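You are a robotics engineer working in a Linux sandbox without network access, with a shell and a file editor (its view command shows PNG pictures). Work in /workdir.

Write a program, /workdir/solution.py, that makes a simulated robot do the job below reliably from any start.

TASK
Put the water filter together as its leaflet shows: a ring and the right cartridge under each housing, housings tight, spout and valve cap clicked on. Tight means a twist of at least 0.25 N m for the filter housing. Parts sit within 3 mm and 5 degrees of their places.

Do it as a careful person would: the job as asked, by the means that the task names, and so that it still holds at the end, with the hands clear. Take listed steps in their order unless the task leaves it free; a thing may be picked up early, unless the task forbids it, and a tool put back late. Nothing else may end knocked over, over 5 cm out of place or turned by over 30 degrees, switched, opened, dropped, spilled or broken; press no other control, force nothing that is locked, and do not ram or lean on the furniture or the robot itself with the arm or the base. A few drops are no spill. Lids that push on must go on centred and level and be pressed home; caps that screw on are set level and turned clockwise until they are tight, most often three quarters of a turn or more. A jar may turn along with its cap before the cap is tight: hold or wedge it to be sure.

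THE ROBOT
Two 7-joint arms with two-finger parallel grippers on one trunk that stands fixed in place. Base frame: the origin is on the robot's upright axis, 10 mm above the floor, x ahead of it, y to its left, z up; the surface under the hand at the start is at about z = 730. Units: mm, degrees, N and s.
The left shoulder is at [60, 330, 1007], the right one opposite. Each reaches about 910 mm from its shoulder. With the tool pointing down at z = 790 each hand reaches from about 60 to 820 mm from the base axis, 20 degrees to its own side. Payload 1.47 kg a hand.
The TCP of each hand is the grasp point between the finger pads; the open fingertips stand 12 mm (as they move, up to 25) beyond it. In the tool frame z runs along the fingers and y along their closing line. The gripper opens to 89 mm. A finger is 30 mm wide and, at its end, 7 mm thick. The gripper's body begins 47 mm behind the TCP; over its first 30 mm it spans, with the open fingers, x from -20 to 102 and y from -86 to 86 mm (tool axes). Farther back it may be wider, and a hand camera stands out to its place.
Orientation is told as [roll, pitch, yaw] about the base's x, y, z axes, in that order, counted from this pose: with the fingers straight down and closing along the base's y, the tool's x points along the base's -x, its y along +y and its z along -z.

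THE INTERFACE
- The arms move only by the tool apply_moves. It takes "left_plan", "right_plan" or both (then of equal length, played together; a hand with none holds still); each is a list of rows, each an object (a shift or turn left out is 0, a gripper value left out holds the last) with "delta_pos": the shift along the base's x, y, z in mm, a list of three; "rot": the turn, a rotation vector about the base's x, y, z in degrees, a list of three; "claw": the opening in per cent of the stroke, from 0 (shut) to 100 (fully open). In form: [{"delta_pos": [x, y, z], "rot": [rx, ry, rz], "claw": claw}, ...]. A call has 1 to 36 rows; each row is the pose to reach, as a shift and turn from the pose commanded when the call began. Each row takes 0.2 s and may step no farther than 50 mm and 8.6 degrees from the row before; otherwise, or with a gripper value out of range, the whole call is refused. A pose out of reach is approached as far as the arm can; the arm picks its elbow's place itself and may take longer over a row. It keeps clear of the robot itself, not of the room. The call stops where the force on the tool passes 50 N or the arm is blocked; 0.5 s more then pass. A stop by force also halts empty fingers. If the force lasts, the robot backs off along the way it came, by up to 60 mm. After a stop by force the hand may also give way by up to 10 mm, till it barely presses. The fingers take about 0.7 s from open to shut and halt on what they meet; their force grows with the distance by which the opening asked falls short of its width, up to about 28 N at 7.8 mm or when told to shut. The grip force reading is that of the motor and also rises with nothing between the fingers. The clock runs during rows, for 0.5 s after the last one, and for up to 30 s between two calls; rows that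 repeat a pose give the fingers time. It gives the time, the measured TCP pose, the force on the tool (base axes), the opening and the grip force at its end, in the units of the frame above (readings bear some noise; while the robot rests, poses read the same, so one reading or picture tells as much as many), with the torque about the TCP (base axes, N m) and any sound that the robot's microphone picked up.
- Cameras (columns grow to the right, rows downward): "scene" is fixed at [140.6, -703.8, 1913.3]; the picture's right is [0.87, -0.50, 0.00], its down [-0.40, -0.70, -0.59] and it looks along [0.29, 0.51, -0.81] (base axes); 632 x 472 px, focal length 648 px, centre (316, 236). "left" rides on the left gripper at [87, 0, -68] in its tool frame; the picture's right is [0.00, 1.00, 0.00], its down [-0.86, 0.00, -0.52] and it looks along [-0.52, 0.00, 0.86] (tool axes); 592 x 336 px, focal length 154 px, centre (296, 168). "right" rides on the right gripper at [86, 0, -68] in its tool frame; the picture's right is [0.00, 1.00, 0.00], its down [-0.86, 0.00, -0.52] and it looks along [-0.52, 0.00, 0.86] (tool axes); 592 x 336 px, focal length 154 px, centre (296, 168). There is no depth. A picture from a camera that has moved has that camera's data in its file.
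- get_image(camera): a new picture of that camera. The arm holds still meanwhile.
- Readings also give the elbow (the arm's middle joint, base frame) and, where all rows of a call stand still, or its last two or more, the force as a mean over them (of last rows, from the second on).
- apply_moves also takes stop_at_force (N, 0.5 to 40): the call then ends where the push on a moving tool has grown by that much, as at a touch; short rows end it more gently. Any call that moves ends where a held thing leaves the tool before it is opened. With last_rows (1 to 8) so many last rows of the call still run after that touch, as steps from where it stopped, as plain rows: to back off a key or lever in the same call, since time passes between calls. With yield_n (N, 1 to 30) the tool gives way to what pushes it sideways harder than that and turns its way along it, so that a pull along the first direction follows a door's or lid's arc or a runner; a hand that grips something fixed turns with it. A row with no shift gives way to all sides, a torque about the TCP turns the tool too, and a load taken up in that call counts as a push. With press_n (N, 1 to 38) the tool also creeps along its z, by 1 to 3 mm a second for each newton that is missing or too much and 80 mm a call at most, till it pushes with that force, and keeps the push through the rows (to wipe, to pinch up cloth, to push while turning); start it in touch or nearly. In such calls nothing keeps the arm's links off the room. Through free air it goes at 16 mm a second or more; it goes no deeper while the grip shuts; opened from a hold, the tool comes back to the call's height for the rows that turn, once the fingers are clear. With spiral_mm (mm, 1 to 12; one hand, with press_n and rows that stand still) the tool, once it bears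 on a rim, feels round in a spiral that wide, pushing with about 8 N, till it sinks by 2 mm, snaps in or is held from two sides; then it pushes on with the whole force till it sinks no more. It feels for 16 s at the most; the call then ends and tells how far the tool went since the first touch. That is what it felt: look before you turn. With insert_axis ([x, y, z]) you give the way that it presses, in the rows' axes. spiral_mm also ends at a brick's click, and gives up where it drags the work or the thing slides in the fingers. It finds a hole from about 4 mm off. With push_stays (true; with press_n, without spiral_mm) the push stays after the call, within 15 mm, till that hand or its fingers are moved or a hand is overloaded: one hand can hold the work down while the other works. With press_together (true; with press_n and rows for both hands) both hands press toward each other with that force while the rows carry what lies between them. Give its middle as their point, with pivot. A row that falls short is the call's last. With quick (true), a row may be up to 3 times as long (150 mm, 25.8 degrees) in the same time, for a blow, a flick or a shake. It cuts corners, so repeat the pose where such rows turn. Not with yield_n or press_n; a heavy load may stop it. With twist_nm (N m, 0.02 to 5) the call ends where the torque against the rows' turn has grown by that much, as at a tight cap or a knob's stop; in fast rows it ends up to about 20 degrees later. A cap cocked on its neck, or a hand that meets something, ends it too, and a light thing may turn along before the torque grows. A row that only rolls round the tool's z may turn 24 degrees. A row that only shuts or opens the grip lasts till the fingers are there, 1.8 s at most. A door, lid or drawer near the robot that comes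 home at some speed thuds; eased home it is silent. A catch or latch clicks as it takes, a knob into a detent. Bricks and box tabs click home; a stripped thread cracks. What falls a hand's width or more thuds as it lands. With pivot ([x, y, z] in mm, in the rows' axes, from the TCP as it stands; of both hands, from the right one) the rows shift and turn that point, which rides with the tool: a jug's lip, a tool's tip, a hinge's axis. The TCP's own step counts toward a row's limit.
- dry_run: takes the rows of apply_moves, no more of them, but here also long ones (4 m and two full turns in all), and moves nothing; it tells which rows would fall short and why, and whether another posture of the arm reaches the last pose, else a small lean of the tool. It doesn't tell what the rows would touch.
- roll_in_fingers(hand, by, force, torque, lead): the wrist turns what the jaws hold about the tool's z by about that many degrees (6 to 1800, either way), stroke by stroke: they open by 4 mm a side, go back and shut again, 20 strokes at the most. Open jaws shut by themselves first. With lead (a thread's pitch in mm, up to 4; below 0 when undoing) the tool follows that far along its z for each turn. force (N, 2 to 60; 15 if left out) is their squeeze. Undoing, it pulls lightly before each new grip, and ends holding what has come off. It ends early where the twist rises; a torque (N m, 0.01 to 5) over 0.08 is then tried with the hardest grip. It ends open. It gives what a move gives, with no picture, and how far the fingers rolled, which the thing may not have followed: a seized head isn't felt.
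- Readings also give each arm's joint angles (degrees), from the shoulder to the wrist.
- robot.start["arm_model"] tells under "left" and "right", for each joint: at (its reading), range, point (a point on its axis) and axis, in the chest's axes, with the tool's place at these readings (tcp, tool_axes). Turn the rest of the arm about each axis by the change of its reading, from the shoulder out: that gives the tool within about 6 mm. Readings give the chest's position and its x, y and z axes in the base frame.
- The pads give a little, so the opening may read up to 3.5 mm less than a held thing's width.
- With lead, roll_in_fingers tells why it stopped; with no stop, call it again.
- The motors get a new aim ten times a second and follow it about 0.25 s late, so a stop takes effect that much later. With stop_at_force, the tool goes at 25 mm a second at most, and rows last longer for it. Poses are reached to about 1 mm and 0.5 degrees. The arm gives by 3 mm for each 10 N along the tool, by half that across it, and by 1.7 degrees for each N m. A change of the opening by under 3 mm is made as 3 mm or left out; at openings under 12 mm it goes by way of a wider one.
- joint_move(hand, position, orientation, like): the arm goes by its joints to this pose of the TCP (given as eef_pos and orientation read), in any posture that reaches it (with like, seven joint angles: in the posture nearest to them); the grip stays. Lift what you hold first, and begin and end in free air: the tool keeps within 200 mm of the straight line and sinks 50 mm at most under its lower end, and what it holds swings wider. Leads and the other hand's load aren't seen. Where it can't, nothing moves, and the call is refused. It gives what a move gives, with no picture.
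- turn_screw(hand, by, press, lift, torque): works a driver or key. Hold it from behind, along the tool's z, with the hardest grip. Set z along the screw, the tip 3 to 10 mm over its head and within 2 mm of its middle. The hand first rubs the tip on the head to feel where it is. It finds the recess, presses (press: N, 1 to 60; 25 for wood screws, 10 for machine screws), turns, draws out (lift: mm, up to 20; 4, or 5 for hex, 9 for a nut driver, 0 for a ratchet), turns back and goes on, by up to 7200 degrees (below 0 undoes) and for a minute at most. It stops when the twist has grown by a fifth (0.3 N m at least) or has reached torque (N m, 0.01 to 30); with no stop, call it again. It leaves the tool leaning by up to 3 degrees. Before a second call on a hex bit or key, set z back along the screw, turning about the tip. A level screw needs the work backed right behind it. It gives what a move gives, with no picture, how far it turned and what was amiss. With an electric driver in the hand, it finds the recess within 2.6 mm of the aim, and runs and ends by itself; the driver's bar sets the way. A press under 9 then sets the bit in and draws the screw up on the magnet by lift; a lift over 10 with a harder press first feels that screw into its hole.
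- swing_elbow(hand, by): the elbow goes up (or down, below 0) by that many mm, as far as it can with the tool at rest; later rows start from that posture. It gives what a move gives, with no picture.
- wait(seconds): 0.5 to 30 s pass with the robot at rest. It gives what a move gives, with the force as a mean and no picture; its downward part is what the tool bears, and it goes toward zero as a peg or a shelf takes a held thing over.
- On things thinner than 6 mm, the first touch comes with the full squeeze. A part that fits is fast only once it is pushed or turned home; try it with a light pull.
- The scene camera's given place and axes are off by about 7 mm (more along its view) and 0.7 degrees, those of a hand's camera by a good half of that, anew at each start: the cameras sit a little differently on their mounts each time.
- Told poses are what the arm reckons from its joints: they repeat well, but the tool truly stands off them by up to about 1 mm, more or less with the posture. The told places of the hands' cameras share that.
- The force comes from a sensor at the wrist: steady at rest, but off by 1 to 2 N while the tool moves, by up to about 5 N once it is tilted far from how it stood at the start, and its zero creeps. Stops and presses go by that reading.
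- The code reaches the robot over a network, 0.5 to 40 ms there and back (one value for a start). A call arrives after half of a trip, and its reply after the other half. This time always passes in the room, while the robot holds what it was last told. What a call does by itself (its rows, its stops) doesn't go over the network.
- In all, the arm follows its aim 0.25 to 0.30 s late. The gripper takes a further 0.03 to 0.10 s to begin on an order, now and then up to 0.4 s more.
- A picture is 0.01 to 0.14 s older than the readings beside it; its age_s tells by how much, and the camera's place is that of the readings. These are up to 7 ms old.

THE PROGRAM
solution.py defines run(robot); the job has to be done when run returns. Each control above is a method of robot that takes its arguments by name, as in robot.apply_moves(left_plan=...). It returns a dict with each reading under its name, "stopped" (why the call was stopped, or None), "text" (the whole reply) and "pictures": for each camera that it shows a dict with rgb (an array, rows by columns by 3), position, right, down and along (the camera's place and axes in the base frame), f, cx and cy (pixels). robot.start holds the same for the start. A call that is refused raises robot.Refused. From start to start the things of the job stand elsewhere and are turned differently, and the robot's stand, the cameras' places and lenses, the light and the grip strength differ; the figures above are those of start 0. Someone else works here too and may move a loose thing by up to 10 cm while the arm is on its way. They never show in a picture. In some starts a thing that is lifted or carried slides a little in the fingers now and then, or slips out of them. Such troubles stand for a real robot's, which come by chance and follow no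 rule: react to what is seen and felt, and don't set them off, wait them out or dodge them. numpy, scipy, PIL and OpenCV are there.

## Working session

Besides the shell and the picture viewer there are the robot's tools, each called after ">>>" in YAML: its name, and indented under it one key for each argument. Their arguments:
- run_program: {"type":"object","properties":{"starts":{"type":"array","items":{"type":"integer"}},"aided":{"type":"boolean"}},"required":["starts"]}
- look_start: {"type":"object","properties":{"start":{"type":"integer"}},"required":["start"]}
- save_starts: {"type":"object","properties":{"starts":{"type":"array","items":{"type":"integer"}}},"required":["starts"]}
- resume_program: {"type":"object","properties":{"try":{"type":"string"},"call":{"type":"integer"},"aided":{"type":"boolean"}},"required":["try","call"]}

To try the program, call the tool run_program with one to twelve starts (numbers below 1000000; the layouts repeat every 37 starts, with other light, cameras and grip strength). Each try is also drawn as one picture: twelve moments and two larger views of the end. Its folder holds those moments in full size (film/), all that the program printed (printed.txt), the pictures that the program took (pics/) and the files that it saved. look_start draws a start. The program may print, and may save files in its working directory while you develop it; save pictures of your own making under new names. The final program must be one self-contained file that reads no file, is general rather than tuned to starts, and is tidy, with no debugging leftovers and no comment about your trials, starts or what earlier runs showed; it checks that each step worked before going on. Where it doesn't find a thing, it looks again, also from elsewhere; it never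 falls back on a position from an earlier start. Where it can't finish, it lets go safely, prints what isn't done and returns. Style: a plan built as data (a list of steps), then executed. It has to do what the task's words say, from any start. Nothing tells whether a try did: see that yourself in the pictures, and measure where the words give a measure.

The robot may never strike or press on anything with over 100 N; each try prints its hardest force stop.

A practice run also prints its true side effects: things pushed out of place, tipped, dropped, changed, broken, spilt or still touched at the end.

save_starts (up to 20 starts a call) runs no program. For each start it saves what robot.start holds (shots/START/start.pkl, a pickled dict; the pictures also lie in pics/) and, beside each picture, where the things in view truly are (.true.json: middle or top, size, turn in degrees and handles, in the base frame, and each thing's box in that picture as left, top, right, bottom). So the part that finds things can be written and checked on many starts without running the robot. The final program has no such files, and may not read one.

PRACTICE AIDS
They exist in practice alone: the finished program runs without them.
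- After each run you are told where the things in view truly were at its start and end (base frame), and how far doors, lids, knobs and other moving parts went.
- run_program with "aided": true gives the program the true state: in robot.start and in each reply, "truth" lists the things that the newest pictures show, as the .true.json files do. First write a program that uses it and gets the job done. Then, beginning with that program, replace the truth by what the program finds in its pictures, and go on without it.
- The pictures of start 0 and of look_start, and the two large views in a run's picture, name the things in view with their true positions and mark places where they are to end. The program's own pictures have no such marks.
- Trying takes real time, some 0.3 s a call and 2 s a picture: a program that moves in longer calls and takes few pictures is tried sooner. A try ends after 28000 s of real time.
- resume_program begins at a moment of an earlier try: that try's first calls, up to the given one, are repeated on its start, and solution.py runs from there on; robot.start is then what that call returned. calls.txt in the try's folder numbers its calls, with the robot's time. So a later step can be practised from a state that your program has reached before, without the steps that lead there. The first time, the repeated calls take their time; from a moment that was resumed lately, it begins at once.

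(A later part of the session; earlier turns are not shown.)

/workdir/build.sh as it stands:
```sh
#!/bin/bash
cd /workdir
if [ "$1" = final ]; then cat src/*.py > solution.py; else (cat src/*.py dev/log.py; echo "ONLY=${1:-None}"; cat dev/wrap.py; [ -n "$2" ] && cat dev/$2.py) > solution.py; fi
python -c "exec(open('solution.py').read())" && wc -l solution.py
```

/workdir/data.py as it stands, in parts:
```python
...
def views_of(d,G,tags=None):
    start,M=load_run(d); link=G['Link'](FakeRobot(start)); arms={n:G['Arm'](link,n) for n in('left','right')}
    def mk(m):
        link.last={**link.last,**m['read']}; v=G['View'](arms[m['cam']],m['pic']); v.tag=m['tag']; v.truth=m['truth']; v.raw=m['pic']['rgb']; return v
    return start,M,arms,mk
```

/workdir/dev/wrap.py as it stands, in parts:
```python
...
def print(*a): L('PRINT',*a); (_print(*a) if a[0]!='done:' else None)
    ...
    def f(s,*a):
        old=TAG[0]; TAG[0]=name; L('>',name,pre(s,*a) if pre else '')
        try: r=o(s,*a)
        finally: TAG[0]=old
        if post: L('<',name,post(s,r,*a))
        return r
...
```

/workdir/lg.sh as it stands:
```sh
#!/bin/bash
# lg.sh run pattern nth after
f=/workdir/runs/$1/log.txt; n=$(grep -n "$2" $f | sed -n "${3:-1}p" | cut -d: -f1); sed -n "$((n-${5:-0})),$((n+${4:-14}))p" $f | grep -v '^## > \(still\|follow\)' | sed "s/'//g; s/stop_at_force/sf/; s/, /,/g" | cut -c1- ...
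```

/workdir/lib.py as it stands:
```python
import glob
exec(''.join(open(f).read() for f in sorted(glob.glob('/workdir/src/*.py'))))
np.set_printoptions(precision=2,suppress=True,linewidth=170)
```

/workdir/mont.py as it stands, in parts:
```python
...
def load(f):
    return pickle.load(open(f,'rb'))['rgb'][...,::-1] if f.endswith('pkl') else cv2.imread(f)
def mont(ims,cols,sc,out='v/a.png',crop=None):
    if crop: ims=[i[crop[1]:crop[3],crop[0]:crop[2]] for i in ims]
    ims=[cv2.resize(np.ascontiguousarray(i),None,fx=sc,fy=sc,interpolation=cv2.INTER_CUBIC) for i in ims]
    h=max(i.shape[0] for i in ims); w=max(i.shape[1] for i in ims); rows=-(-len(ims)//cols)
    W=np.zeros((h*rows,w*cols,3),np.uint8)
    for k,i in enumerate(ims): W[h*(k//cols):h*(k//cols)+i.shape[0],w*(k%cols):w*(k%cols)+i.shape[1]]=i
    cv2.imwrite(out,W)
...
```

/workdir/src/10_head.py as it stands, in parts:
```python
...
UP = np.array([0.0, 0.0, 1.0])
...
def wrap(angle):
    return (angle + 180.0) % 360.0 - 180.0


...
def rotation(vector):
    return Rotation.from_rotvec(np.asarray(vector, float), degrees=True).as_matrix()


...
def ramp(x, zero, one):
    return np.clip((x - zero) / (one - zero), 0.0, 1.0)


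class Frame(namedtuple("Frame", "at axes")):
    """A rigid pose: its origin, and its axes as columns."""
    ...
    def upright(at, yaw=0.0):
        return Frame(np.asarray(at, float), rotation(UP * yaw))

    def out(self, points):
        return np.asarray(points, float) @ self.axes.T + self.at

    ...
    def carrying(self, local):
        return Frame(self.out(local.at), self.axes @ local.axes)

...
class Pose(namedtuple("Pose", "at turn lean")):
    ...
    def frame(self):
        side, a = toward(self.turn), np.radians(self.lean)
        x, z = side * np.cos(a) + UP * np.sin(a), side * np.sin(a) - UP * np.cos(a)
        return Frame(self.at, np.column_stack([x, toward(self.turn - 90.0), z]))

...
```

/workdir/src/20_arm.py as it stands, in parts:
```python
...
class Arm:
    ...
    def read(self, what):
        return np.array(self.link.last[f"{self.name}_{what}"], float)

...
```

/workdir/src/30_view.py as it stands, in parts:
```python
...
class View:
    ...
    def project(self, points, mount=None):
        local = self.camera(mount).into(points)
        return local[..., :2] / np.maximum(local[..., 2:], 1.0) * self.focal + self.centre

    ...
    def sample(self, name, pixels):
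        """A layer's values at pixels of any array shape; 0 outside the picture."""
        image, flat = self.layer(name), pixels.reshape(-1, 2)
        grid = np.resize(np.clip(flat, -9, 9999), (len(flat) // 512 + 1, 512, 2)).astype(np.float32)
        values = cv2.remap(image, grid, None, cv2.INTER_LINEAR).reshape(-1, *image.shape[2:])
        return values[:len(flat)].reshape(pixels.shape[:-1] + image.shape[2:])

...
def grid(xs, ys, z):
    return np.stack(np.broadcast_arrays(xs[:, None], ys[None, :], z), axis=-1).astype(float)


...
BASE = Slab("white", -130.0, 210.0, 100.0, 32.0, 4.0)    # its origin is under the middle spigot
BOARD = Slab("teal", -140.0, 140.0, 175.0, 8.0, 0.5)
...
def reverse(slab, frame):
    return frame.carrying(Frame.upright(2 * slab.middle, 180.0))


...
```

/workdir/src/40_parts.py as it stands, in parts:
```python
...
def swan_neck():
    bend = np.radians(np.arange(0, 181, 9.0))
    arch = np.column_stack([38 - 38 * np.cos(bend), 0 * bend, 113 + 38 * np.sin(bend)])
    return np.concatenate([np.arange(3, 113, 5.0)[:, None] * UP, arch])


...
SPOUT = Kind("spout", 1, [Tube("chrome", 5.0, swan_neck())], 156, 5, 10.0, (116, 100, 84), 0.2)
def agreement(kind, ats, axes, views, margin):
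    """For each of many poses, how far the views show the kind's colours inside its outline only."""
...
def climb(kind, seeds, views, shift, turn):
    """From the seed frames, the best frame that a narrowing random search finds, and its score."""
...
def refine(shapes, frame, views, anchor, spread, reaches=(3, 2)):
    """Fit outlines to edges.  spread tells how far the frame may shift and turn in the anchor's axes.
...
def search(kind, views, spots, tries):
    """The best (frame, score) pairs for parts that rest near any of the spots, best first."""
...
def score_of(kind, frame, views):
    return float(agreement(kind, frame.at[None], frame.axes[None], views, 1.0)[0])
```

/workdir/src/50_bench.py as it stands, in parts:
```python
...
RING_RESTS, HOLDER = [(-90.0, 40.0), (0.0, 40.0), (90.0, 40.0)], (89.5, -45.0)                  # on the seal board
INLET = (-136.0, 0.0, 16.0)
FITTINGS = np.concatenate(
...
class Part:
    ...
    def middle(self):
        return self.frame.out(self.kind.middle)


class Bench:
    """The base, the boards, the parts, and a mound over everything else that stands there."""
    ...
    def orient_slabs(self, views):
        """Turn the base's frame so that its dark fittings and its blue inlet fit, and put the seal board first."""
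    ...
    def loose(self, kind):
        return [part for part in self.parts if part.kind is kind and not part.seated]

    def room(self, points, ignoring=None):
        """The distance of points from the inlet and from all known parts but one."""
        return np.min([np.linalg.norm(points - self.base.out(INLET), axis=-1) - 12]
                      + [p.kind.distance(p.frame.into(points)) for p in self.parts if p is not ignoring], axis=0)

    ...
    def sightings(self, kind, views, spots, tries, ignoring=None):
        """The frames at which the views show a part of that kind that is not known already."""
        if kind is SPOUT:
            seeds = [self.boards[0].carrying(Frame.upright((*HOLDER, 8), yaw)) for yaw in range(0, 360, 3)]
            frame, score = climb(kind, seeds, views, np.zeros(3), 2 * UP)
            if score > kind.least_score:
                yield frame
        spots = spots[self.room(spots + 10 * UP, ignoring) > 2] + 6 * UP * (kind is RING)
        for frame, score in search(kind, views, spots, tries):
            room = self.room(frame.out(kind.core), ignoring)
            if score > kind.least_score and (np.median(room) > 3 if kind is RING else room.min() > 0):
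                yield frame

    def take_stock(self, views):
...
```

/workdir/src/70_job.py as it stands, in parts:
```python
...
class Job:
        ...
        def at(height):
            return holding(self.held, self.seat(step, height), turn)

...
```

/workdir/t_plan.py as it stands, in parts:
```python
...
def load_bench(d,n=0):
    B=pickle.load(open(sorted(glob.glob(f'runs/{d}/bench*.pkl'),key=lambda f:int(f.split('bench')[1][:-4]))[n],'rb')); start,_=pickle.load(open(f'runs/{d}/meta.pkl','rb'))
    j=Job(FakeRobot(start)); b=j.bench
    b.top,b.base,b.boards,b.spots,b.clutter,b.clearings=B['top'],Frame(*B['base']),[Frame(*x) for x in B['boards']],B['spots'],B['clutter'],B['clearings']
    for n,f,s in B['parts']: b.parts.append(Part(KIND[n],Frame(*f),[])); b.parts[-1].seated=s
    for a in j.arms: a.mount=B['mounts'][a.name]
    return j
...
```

View /workdir/v/a.png

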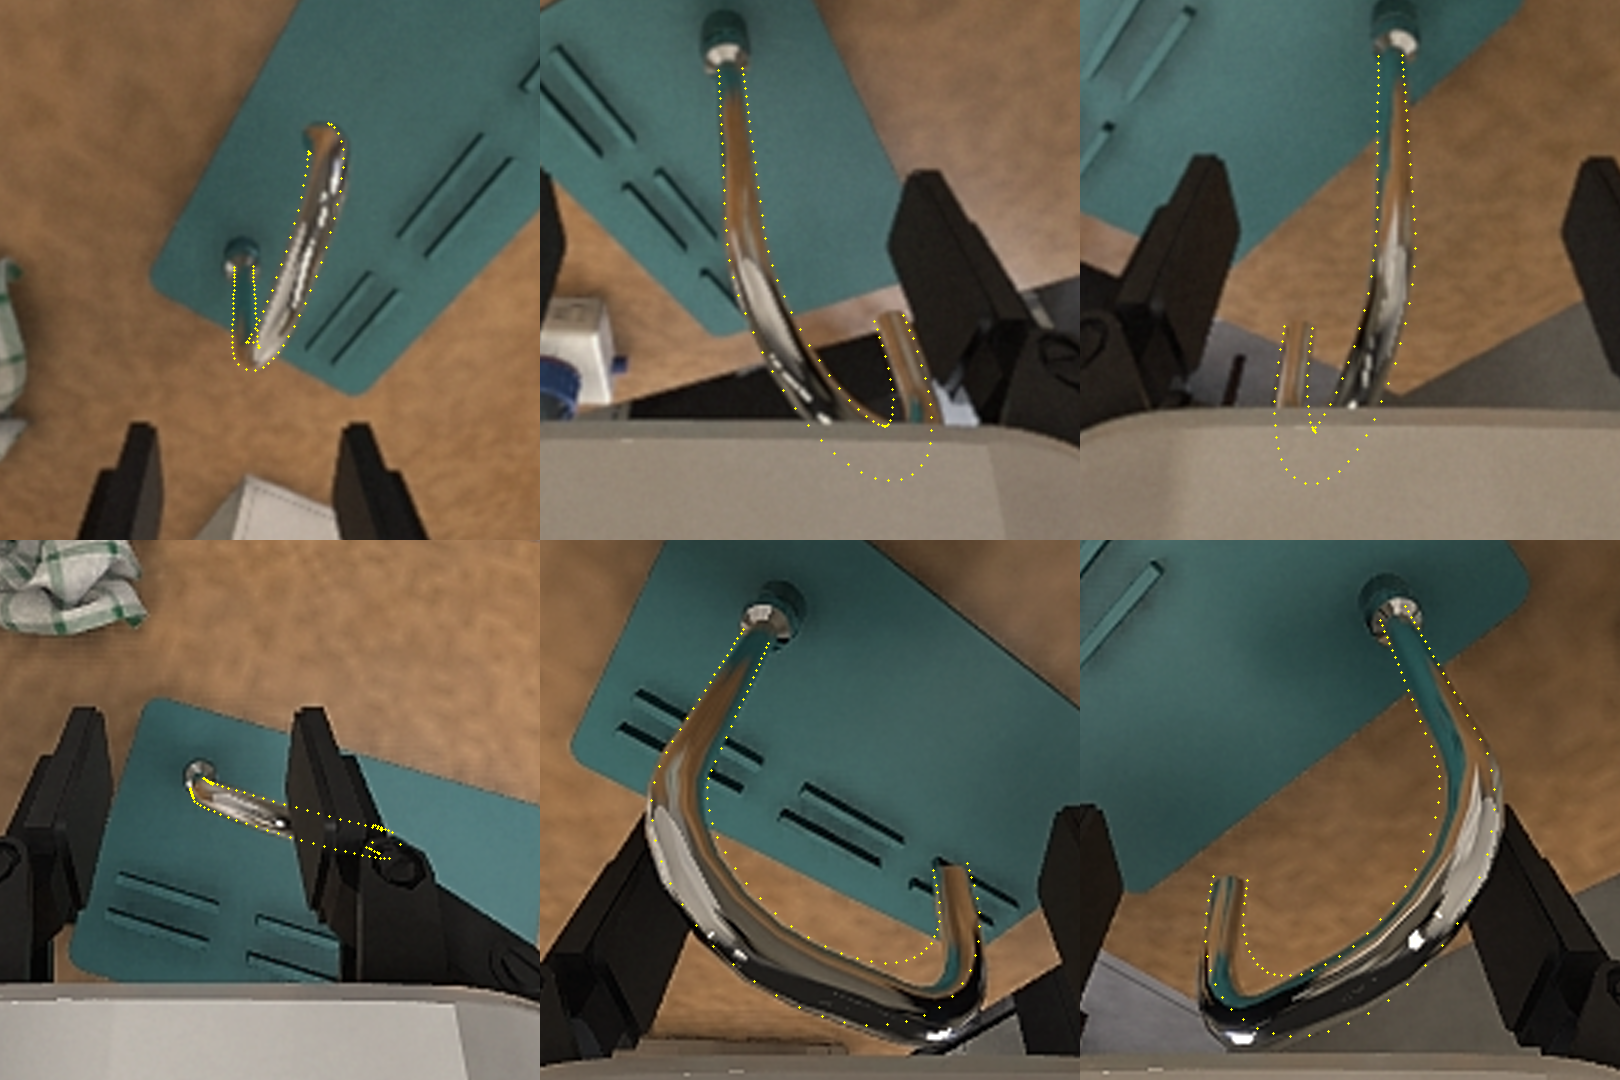

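```bash
cd /workdir && cat > ed.py <<'E'
def sub(f,a,b,end=None):
    p='/workdir/src/'+f+'.py' if '/' not in f else '/workdir/'+f; s=open(p).read()
    assert s.count(a)==1,(f,a,s.count(a))
    i=s.index(a); j=s.index(end,i+len(a)) if end else i+len(a)
    open(p,'w').write(s[:i]+b+s[j:])
E
python - <<'E'
from ed import sub
sub('40_parts','def swan_neck():','''def swan_neck():
    bend = np.radians(np.arange(0, 181, 7.5))
    arch = np.column_stack([38 - 38 * np.cos(bend), 0 * bend, 113 + 38 * np.sin(bend)])
    return np.concatenate([np.arange(3, 110, 7.0)[:, None] * UP, arch, [(76, 0, 108), (76, 0, 103)]])


''','RING = Kind')
sub('40_parts','(116, 100, 84), 0.2)','(116, 100, 84), 0.3)')
sub('40_parts','def climb(','''def climb(kind, seeds, views, spread, anchor=None):
    """From the seed frames, the best frame that a narrowing random search finds, and its score.

    spread is the size of its first shifts and turns: about the anchor, or else about the part's middle.
    """
    random = np.random.default_rng(0)
    ats, axes = np.array([seed.at for seed in seeds]), np.array([seed.axes for seed in seeds])
    basis = anchor.axes if anchor else np.eye(3)
    for scale in 0.8 ** np.arange(12):
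        scores = agreement(kind, ats, axes, views, 3 * scale)
        best = np.argsort(-scores)[:8]
        found = Frame(ats[best[0]], axes[best[0]]), float(scores[best[0]])
        ats, axes = ats[np.resize(best, 96)], axes[np.resize(best, 96)]
        noise = random.normal(size=(96, 6)) * spread * scale * (np.arange(96) >= len(best))[:, None]
        pivots, turns = anchor.at if anchor else ats + axes @ kind.middle, rotation(noise[:, 3:] @ basis.T)
        ats, axes = pivots + np.einsum("nij,nj->ni", turns, ats - pivots) + noise[:, :3] @ basis.T, turns @ axes
    return found


''','def refine(')
sub('40_parts','climb(kind, seeds, views, np.array([5, 5, 3]), np.array([6, 6, 10]))','climb(kind, seeds, views, [5, 5, 3, 6, 6, 10])')
sub('30_view','        if colour != "chrome":','''        by_colour = self.sample(colour, inner) - 0.7 * self.sample(colour, outer)
        if colour != "chrome":
            return by_colour
        tones = np.log([self.sample("rgb", pixels) + 12 for pixels in (inner, outer, 2 * outer - inner)])
        at_edge, beyond = ramp(np.linalg.norm(np.diff(tones, axis=0), axis=-1), 0.06, 0.4)
        return (at_edge - 0.8 * beyond) * (0.7 + 0.5 * by_colour)


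''','def evidence')
sub('30_view','chrome, a mirror, shows by contrast alone','chrome, a mirror, shows mostly by contrast')
sub('50_bench','            frame, score = climb(kind, seeds, views, np.zeros(3), 2 * UP)','            frame, score = climb(kind, seeds, views, [0, 0, 0, 0.5, 0.5, 2], seeds[0])')
E
cat > t_sp.py <<'E'
from lib import *; from data import *; from mont import *
import time,sys
cal=pickle.load(open('cal9.pkl','rb'))
for r in [0,4,8,9,27,29,35,30]:
    start,M,arms,mk=views_of(f'009_start{r}',globals())
    F,mo=cal[r]; z=F[0][0][2]
    for n in arms: arms[n].mount=mo[n]
    V=[mk(m) for m in M if m['cam']!='scene' and m['tag'] in('survey','calib')]; S=[v for v in V if v.tag=='survey']
    b=Bench(); b.top=z; b.base=reverse(BASE,Frame(*F[0])); b.boards=[Frame(*f) for f in F[1:]]
    b.orient_slabs(V); b.take_stock(S); p=b.loose(SPOUT)[0]; T=[t for t in start['truth'] if 'spout' in t['name']][0]; t=time.time()
    print(r,'%.2f yaw %.1f tilt %.1f'%(score_of(SPOUT,p.frame,S),wrap(p.frame.yaw-T['yaw']),p.frame.tilt),p.frame.out([36,0,78])-T['centre'],'wrong yaw %.2f'%max(score_of(SPOUT,p.frame.carrying(Frame.upright([0,0,0],y)),S) for y in range(30,330,3)),
      'empty %.2f'%climb(SPOUT,[b.boards[0].carrying(Frame.upright((0,-45,8),y)) for y in range(0,360,3)],S,[0,0,0,.5,.5,2])[1],
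      'lying',['%.2f %s'%(s,f.at.round()) for f,s in search(SPOUT,S,b.spots[b.room(b.spots+10*UP)>2],5)[:2]],'%.0fs'%(time.time()-t))
E
python t_sp.py
```

```text
0 0.46 yaw 0.4 tilt 0.6 [ 1.49 -2.02 -0.01] wrong yaw 0.28 empty 0.23 lying ['0.47 [ 517. -438.  737.]', '0.45 [ 653. -283.  734.]'] 26s
4 0.44 yaw 1.5 tilt 1.7 [-1.01 -0.96 -1.64] wrong yaw 0.32 empty 0.22 lying ['0.51 [ 675. -106.  736.]', '0.51 [ 720. -278.  737.]'] 20s
8 0.56 yaw -0.8 tilt 1.1 [-0.6  -0.9  -0.22] wrong yaw 0.35 empty 0.22 lying ['0.47 [717. 298. 742.]', '0.43 [575. 148. 747.]'] 26s
9 0.46 yaw 1.7 tilt 1.7 [-1.06 -1.07 -0.5 ] wrong yaw 0.36 empty 0.19 lying ['0.46 [605.  60. 747.]', '0.45 [ 582. -530.  750.]'] 27s
27 0.46 yaw 3.1 tilt 0.1 [ 0.45 -2.22 -0.89] wrong yaw 0.29 empty 0.19 lying ['0.49 [ 546. -640.  744.]', '0.46 [ 568. -467.  742.]'] 26s
29 0.49 yaw 0.2 tilt 1.5 [ 1.1   0.99 -1.14] wrong yaw 0.38 empty 0.16 lying ['0.43 [555. 216. 750.]', '0.40 [ 591. -386.  755.]'] 26s
35 0.43 yaw 2.9 tilt 1.9 [-1.41 -1.71 -1.32] wrong yaw 0.35 empty 0.18 lying ['0.50 [ 672. -352.  740.]', '0.47 [651.  95. 742.]'] 25s
30 0.55 yaw 0.5 tilt 0.5 [ 1.36 -1.15 -0.45] wrong yaw 0.34 empty 0.26 lying ['0.47 [712. 344. 733.]', '0.46 [ 612. -259.  732.]'] 28s
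```

```bash
cd /workdir && python - <<'E'
from ed import sub
sub('30_view','        tones = np.log(','''        inside, beside, beyond = (np.log(self.sample("rgb", p) + 12) for p in (inner, outer, 2 * outer - inner))
        opposite = np.roll(beside, beside.shape[1] // 2, axis=1)
        at_edge, *round_it = ramp(np.linalg.norm([inside, beyond, opposite] - beside, axis=-1), 0.06, 0.4)
        return (at_edge - 0.9 * np.maximum(*round_it)) * (0.7 + 0.5 * by_colour)


''','def evidence')
sub('50_bench','''            seeds = [self.boards[0]''','''            holder = self.boards[0].carrying(Frame.upright((*HOLDER, BOARD.height)))
            seeds = [Frame(holder.at, rotation(UP * yaw) @ rotation([0, SPOUT_SAG, 0])) for yaw in range(0, 360, 3)]
            frame, score = climb(kind, seeds, views, [0, 0, 0, 0, 0, 2], holder)
''','            if score > kind.least')
sub('50_bench','INLET = (-136','SPOUT_SAG = 1.0     # how far the spout leans in its holder\nINLET = (-136')
E
python t_sp.py
```

```text
Traceback (most recent call last):
  File "/workdir/t_sp.py", line 10, in <module>
    b.orient_slabs(V); b.take_stock(S); p=b.loose(SPOUT)[0]; T=[t for t in start['truth'] if 'spout' in t['name']][0]; t=time.time()
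                                          ~~~~~~~~~~~~~~^^^
IndexError: list index out of range
```

```bash
cd /workdir && sed -i 's/(116, 100, 84), 0.3)/(116, 100, 84), 0.12)/' src/40_parts.py && python t_sp.py
```

```text
0 0.25 yaw 1.0 tilt 1.0 [ 0.46 -1.71 -0.48] wrong yaw 0.08 empty 0.08 lying [] 30s
4 0.23 yaw 0.6 tilt 1.0 [-0.14 -0.25 -1.15] wrong yaw 0.13 empty 0.08 lying [] 24s
8 0.37 yaw -0.2 tilt 1.0 [-0.61 -0.64 -0.21] wrong yaw 0.17 empty 0.11 lying [] 29s
9 0.19 yaw 0.6 tilt 1.0 [-0.54 -1.62 -0.24] wrong yaw 0.14 empty 0.01 lying [] 30s
27 0.22 yaw 1.7 tilt 1.0 [-0.87 -1.24 -1.58] wrong yaw 0.05 empty 0.03 lying [] 30s
29 0.28 yaw -1.5 tilt 1.0 [ 1.63  1.42 -0.9 ] wrong yaw 0.17 empty 0.08 lying [] 28s
35 0.16 yaw 2.9 tilt 1.0 [-0.31 -2.47 -0.74] wrong yaw 0.11 empty -0.01 lying [] 25s
30 0.29 yaw -0.4 tilt 1.0 [ 0.47 -1.   -0.87] wrong yaw 0.13 empty 0.09 lying [] 27s
```

```bash
cd /workdir && python - <<'E'
from ed import sub
sub('30_view','        return (at_edge - 0.9','''        return np.maximum(at_edge - 0.9 * np.maximum(*round_it), -0.05) * (0.7 + 0.5 * by_colour) + 0.25 * by_colour


''','def evidence')
E
python t_sp.py
```

```text
0 0.41 yaw 1.0 tilt 1.0 [ 0.46 -1.71 -0.48] wrong yaw 0.23 empty 0.20 lying ['0.14 [694. 529. 752.]', '0.14 [ 765. -433.  754.]'] 30s
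4 0.41 yaw 0.7 tilt 1.0 [-0.13 -0.29 -1.15] wrong yaw 0.27 empty 0.18 lying ['0.16 [804.  -4. 765.]', '0.16 [ 652. -112.  735.]'] 23s
8 0.52 yaw 0.2 tilt 1.0 [-0.6  -0.84 -0.21] wrong yaw 0.33 empty 0.22 lying ['0.14 [ 743. -440.  766.]', '0.13 [671. 532. 756.]'] 29s
9 0.36 yaw 1.5 tilt 1.0 [-0.55 -2.23 -0.24] wrong yaw 0.29 empty 0.13 lying ['0.16 [ 700. -429.  759.]', '0.15 [ 460. -347.  748.]'] 31s
27 0.40 yaw 1.4 tilt 1.0 [-0.84 -1.06 -1.58] wrong yaw 0.21 empty 0.15 lying ['0.22 [ 630. -596.  781.]', '0.13 [ 570. -466.  741.]'] 30s
29 0.45 yaw -1.4 tilt 1.0 [ 1.62  1.33 -0.9 ] wrong yaw 0.31 empty 0.18 lying ['0.18 [737. 618. 788.]', '0.13 [617. 605. 764.]'] 30s
35 0.32 yaw 2.8 tilt 1.0 [-0.31 -2.43 -0.74] wrong yaw 0.25 empty 0.08 lying ['0.18 [ 789. -374.  746.]', '0.16 [ 775. -597.  749.]'] 27s
30 0.48 yaw -0.4 tilt 1.0 [ 0.47 -1.02 -0.87] wrong yaw 0.30 empty 0.22 lying ['0.17 [ 733. -523.  715.]', '0.15 [781. 567. 753.]'] 29s
```

```bash
cd /workdir && sed -i 's/(116, 100, 84), 0.12)/(116, 100, 84), 0.25)/' src/40_parts.py && cat > t_rail.py <<'E'
from t_plan import *; from draw import *; from mont import mont
d='010_start4'; j=load_bench(d,1); b=j.bench; start,M,arms,mk=views_of(d,globals())
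for a in j.arms: arms[a.name].mount=a.mount
V=[mk(M[i]) for i in (53,54)]
bd,sh=refine([BOARD],b.boards[0],V,b.boards[0],[9,9,.01,.001,.001,5],(8,5,3,2)); ims=[]
for v in V:
    g=grid(np.arange(-150,150,.25),np.arange(-100,100,.25),16); im=v.sample('rgb',v.project(bd.out(g))).transpose(1,0,2)[...,::-1].clip(0,255).astype(np.uint8).copy()
    for x in range(-140,150,10):
        for y in range(-90,100,10): cv2.circle(im,((x+150)*4,(y+100)*4),1+(x%50==0 and y%50==0),(0,255,255),-1)
    ims.append(im[400:])
d='010_start21'; start,M,arms,mk=views_of(d,globals())
mont([M[i]['pic']['rgb'][...,::-1] for i in (53,54,65)],3,2,out='v/b.png',crop=(196,80,396,336))
mont(ims+[cv2.imread('v/b.png')],1,1)
E
python t_rail.py
```

```text
(no output)
```

View /workdir/v/a.png

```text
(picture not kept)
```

```bash
cd /workdir && grep -n "stands_out" -A12 src/30_view.py | head -30; grep -n "SPOUT_SAG" src/*.py; grep -n "climb(" src/*.py; ./build.sh
```

```text
66:    def stands_out(self, colour, inner, outer):
67-        """How far inner pixels have a colour that outer ones lack; chrome, a mirror, shows mostly by contrast."""
68-        by_colour = self.sample(colour, inner) - 0.7 * self.sample(colour, outer)
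69-        if colour != "chrome":
70-            return by_colour
71-        inside, beside, beyond = (np.log(self.sample("rgb", p) + 12) for p in (inner, outer, 2 * outer - inner))
72-        opposite = np.roll(beside, beside.shape[1] // 2, axis=1)
73-        at_edge, *round_it = ramp(np.linalg.norm([inside, beyond, opposite] - beside, axis=-1), 0.06, 0.4)
74-        return np.maximum(at_edge - 0.9 * np.maximum(*round_it), -0.05) * (0.7 + 0.5 * by_colour) + 0.25 * by_colour
75-
76-
77-def evidence(views, colour, points):
78-    """The mean membership of points in a colour, over the views that show them."""
src/50_bench.py:5:SPOUT_SAG = 1.0     # how far the spout leans in its holder
src/50_bench.py:117:            seeds = [Frame(holder.at, rotation(UP * yaw) @ rotation([0, SPOUT_SAG, 0])) for yaw in range(0, 360, 3)]
src/40_parts.py:52:def climb(kind, seeds, views, spread, anchor=None):
src/40_parts.py:117:                frame, score = climb(kind, seeds, views, [5, 5, 3, 6, 6, 10])
src/50_bench.py:118:            frame, score = climb(kind, seeds, views, [0, 0, 0, 0, 0, 2], holder)
src/70_job.py:126:        frame, score = climb(kind, [part.frame], [view], np.array([4, 4, 0]), 4 * UP)
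src/70_job.py:252:        frame, score = climb(RING, [home, home.shifted(8 * UP), home.shifted(15 * UP)], part.views, 3.0, 6.0)
1488 solution.py
```

```bash
cd /workdir && W=170 ./lg.sh 010_start21 '> push_home' 2 20 5 | sed 's/q\[[^]]*\]//'; W=200 ./lg.sh 010_start21 '> push_home' 1 10 4| sed 's/q\[[^]]*\]//';  W=200 ./lg.sh 010_start4 '> push_home' 1 10 4| sed 's/q\[[^]]*\]//'; grep -h roll_ runs/010*/log.txt | sed 's/q\[[^]]*\]//' | cut -c60-330
```

```text
## < follow_base (array([ 478.3,-138.1, 759. ]),49.9,share 0.82,[([479.0,-138.0,760.0],50.0)])
293 t695 apply r 2  -> [544.5,-18.6,910.1] [0.2,-0.2,-115.2] F[0.3,0.6,-0.8] Tz0.0 g10.0/28.1  
294 t696 apply r 2  -> [546.2,-17.9,903.2] [-0.3,-0.2,-115.1] F[0.3,0.9,-1.3] Tz0.0 g10.0/27.4  
295 t698 apply r 9 {sf: 4.0} -> [544.7,-17.8,882.9] [0.0,-0.1,-115.2] F[-0.5,1.3,-0.3] Tz0.0 g10.0/27.8  ["stopped in row 9 (right hand): the 
## < insert foot 35.3
## > push_home 
296 t699 apply r 2  -> [545.2,-18.0,882.8] [-0.2,-0.1,-115.2] F[-2.8,0.3,3.3] Tz-0.01 g10.0/27.9  
297 t700 apply r 2  -> [545.3,-18.1,882.2] [-0.2,-0.1,-115.2] F[-3.4,-0.7,5.1] Tz-0.02 g10.0/28.4  
298 t701 apply r 2  -> [545.6,-18.1,881.3] [-0.3,-0.2,-115.2] F[-4.4,-1.9,7.7] Tz0.01 g10.0/28.0  
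299 t702 apply r 2  -> [546.0,-18.4,880.9] [-0.5,-0.2,-115.2] F[-5.9,-3.2,10.8] Tz-0.02 g10.0/27.9  
300 t703 apply r 2  -> [546.1,-18.5,880.9] [-0.5,-0.1,-115.2] F[-7.5,-3.8,13.6] Tz0.01 g10.0/27.8  
301 t704 apply r 2  -> [546.0,-18.6,881.0] [-0.5,-0.1,-115.2] F[-8.8,-4.5,17.0] Tz0.01 g10.4/27.6  
302 t705 apply r 2  -> [546.0,-18.6,880.9] [-0.5,-0.1,-115.2] F[-8.8,-5.1,19.9] Tz0.0 g10.4/28.4  
303 t706 apply r 2  -> [546.5,-18.7,880.4] [-0.6,0.2,-115.2] F[-11.4,-6.0,23.0] Tz-0.01 g10.4/28.1  
304 t707 apply r 2  -> [546.6,-18.5,879.8] [-0.5,0.4,-115.2] F[-10.7,-5.2,24.4] Tz-0.02 g10.0/28.1  
305 t708 apply r 2  -> [546.7,-18.0,878.3] [-0.4,0.4,-115.2] F[-10.7,-4.9,25.4] Tz-0.01 g10.0/28.0  
306 t708 apply r 2  -> [546.9,-17.8,877.3] [-0.4,0.4,-115.2] F[-11.1,-5.4,26.2] Tz0.0 g10.0/27.8  
307 t709 apply r 2  -> [547.2,-17.5,875.5] [-0.3,0.5,-115.2] F[-10.1,-4.0,26.3] Tz0.0 g10.0/27.4  
308 t710 apply r 2  -> [547.6,-16.9,873.7] [-0.2,0.4,-115.2] F[-9.3,-3.9,25.8] Tz0.0 g10.0/27.6  
309 t711 apply r 2  -> [547.6,-16.6,872.3] [-0.2,0.5,-115.2] F[-9.0,-3.0,27.4] Tz0.0 g10.0/27.8  
310 t712 apply r 2  -> [546.7,-17.4,870.9] [-0.1,0.8,-115.2] F[-7.6,-2.9,14.9] Tz0.02 g10.0/28.1  [heard: snap]
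311 t713 apply r 2  -> [546.7,-17.4,871.0] [-0.1,0.8,-115.2] F[-4.1,-0.8,7.4] Tz-0.01 g10.0/27.4  
312 t714 apply r 2  -> [546.5,-17.6,870.9] [0.0,1.0,-115.2] F[-2.4,0.3,4.8] Tz0.04 g10.0/27.3  
313 t715 apply r 2  -> [546.4,-17.6,870.9] [0.0,0.9,-115.2] F[-1.5,0.5,2.7] Tz-0.04 g10.0/27.7  
314 t716 apply r 1  -> [546.5,-17.7,871.3] [0.1,1.0,-115.3] F[-0.7,-0.8,0.8] Tz0.0 g18.9/0.0  
315 t718 apply r 8  -> [545.9,-18.3,950.8] [0.0,-0.2,-114.7] F[0.0,0.6,-0.6] Tz0.0 g18.9/0.2  
244 t611 apply r 7 {sf: 4.0} -> [584.8,-52.4,804.7] [0.1,-13.8,-105.0] F[-0.3,0.6,-0.5] Tz0.02 g26.4/28.0  ["stopped in row 5 (right hand): the force on the tool changed by as
245 t614 apply r 2 {press_n: 8,spiral_mm: 6,insert_axis: [0,0,-1]} -> [584.8,-52.7,797.0] [0.1,-13.8,-105.0] F[-0.9,0.3,1.6] Tz0.02 g26.4/27.5  [the right tool went since the 
246 t615 apply r 1 {sf: 4.0} -> [584.9,-52.6,797.1] [0.1,-13.8,-105.0] F[-0.3,0.6,0.6] Tz0.02 g26.4/27.5  
## < insert foot 35.8
## > push_home 
247 t616 apply r 2  -> [585.0,-52.5,797.0] [0.1,-13.8,-105.0] F[-1.5,-0.4,3.5] Tz0.03 g26.4/27.9  
248 t616 apply r 2  -> [585.0,-52.5,796.9] [0.1,-13.9,-105.0] F[-3.1,-1.6,7.3] Tz0.02 g26.4/27.6  
249 t618 apply r 2  -> [585.0,-52.5,796.8] [0.2,-13.9,-105.0] F[-4.8,-2.9,10.9] Tz0.02 g26.4/27.9  
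250 t618 apply r 2  -> [585.0,-52.5,796.8] [0.2,-13.9,-105.1] F[-6.4,-4.0,14.5] Tz0.03 g26.4/27.9  
251 t619 apply r 2  -> [585.1,-52.5,796.6] [0.2,-13.9,-105.1] F[-7.8,-5.4,18.1] Tz0.01 g26.4/28.0  
252 t620 apply r 2  -> [584.7,-52.8,795.7] [0.1,-14.0,-105.0] F[-9.1,-6.2,20.6] Tz0.03 g26.4/27.8  [heard: snap]
253 t621 apply r 2  -> [584.7,-52.8,795.7] [0.1,-13.9,-105.0] F[-4.6,-2.9,11.2] Tz0.05 g26.4/27.3  
254 t622 apply r 2  -> [584.7,-52.8,795.7] [0.1,-13.9,-104.9] F[-2.7,-1.7,7.4] Tz0.04 g26.4/28.1  
255 t623 apply r 2  -> [584.7,-52.9,795.7] [0.1,-13.9,-104.9] F[-1.2,-0.3,3.8] Tz0.05 g26.4/27.6  
256 t624 apply r 2  -> [584.7,-52.9,795.7] [0.1,-13.9,-104.9] F[-0.3,0.3,2.2] Tz0.04 g26.4/28.3  
239 t600 apply r 2  -> [482.5,98.3,816.2] [0.3,-0.1,164.8] F[0.1,0.4,-0.4] Tz-0.01 g26.8/27.8  
240 t601 apply r 2  -> [482.3,98.1,810.1] [-0.2,0.4,164.8] F[0.2,0.5,-0.2] Tz-0.02 g26.8/28.3  
241 t603 apply r 7 {sf: 4.0} -> [482.4,98.6,794.2] [-0.2,0.3,164.8] F[0.1,0.3,0.8] Tz-0.01 g26.8/27.9  
## < insert foot 36.0
## > push_home 
242 t604 apply r 2  -> [482.5,98.6,794.1] [-0.3,0.3,164.8] F[-0.9,-0.8,3.9] Tz-0.01 g26.8/28.0  
243 t605 apply r 2  -> [482.7,98.5,794.1] [-0.3,0.3,164.8] F[-2.6,-2.1,7.4] Tz-0.01 g26.8/27.6  
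244 t606 apply r 2  -> [482.6,98.5,794.0] [-0.3,0.3,164.8] F[-2.8,-3.1,10.4] Tz0.0 g26.8/28.0  
245 t607 apply r 2  -> [482.7,98.5,794.0] [-0.3,0.3,164.8] F[-4.3,-4.4,13.9] Tz0.0 g26.8/28.2  
246 t608 apply r 2  -> [482.7,98.5,793.9] [-0.3,0.3,164.8] F[-5.8,-5.6,17.4] Tz0.0 g26.8/27.5  
247 t609 apply r 2  -> [482.7,98.5,793.9] [-0.4,0.3,164.8] F[-7.5,-7.0,21.0] Tz0.01 g26.8/28.6  
248 t610 apply r 2  -> [482.7,98.5,793.8] [-0.4,0.3,164.8] F[-9.0,-8.2,24.5] Tz0.01 g26.8/28.1  
249 t611 apply r 2  -> [482.5,98.3,793.0] [-0.3,0.4,164.8] F[-10.7,-9.6,26.7] Tz0.03 g26.8/27.9  [heard: snap]
250 t612 apply r 2  -> [482.5,98.3,793.0] [-0.4,0.3,164.8] F[-7.0,-5.4,16.3] Tz-0.01 g26.8/27.8  
251 t612 apply r 2  -> [482.5,98.3,793.0] [-0.4,0.3,164.9] F[-3.9,-2.9,9.3] Tz-0.01 g26.8/28.1  
 'lead': 3} -> [403.0, -230.5, 849.7] [0.2, -0.2, 66.0] F[-0.1, 0.4, -0.6] Tz-0.01 g65.3/0.1  ['fingers rolled: 690.0', 'strokes: 6', 'stopped: the twist at the wrist rose to the torque asked for']
 'lead': 3} -> [458.3, -165.5, 849.0] [-0.1, -0.1, 157.1] F[-0.1, -0.2, 0.6] Tz0.01 g65.3/0.1  ['fingers rolled: 726.0', 'strokes: 7', 'stopped: the twist at the wrist rose to the torque asked for']
 'lead': 3} -> [513.0, -100.0, 849.1] [0.0, 0.3, 155.8] F[0.0, -0.4, 0.4] Tz0.01 g65.7/0.1  ['fingers rolled: 717.0', 'strokes: 7', 'stopped: the twist at the wrist rose to the torque asked for']
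 'lead': 3} -> [680.9, 257.3, 849.7] [0.1, -0.1, 49.2] F[0.4, -0.5, 0.0] Tz-0.01 g66.0/0.1  ['fingers rolled: 678.0', 'strokes: 6', 'stopped: the twist at the wrist rose to the torque asked for']
 'lead': 3} -> [620.8, 197.6, 849.5] [0.0, 0.3, 150.1] F[0.5, -0.2, 0.1] Tz-0.02 g66.0/0.1  ['fingers rolled: 722.0', 'strokes: 7', 'stopped: the twist at the wrist rose to the torque asked for']
 'lead': 3} -> [559.0, 138.4, 851.1] [-0.1, -0.2, 140.1] F[0.3, -0.1, -0.1] Tz0.0 g67.1/0.0  ['fingers rolled: 741.0', 'strokes: 7', 'stopped: the twist at the wrist rose to the torque asked for']
```

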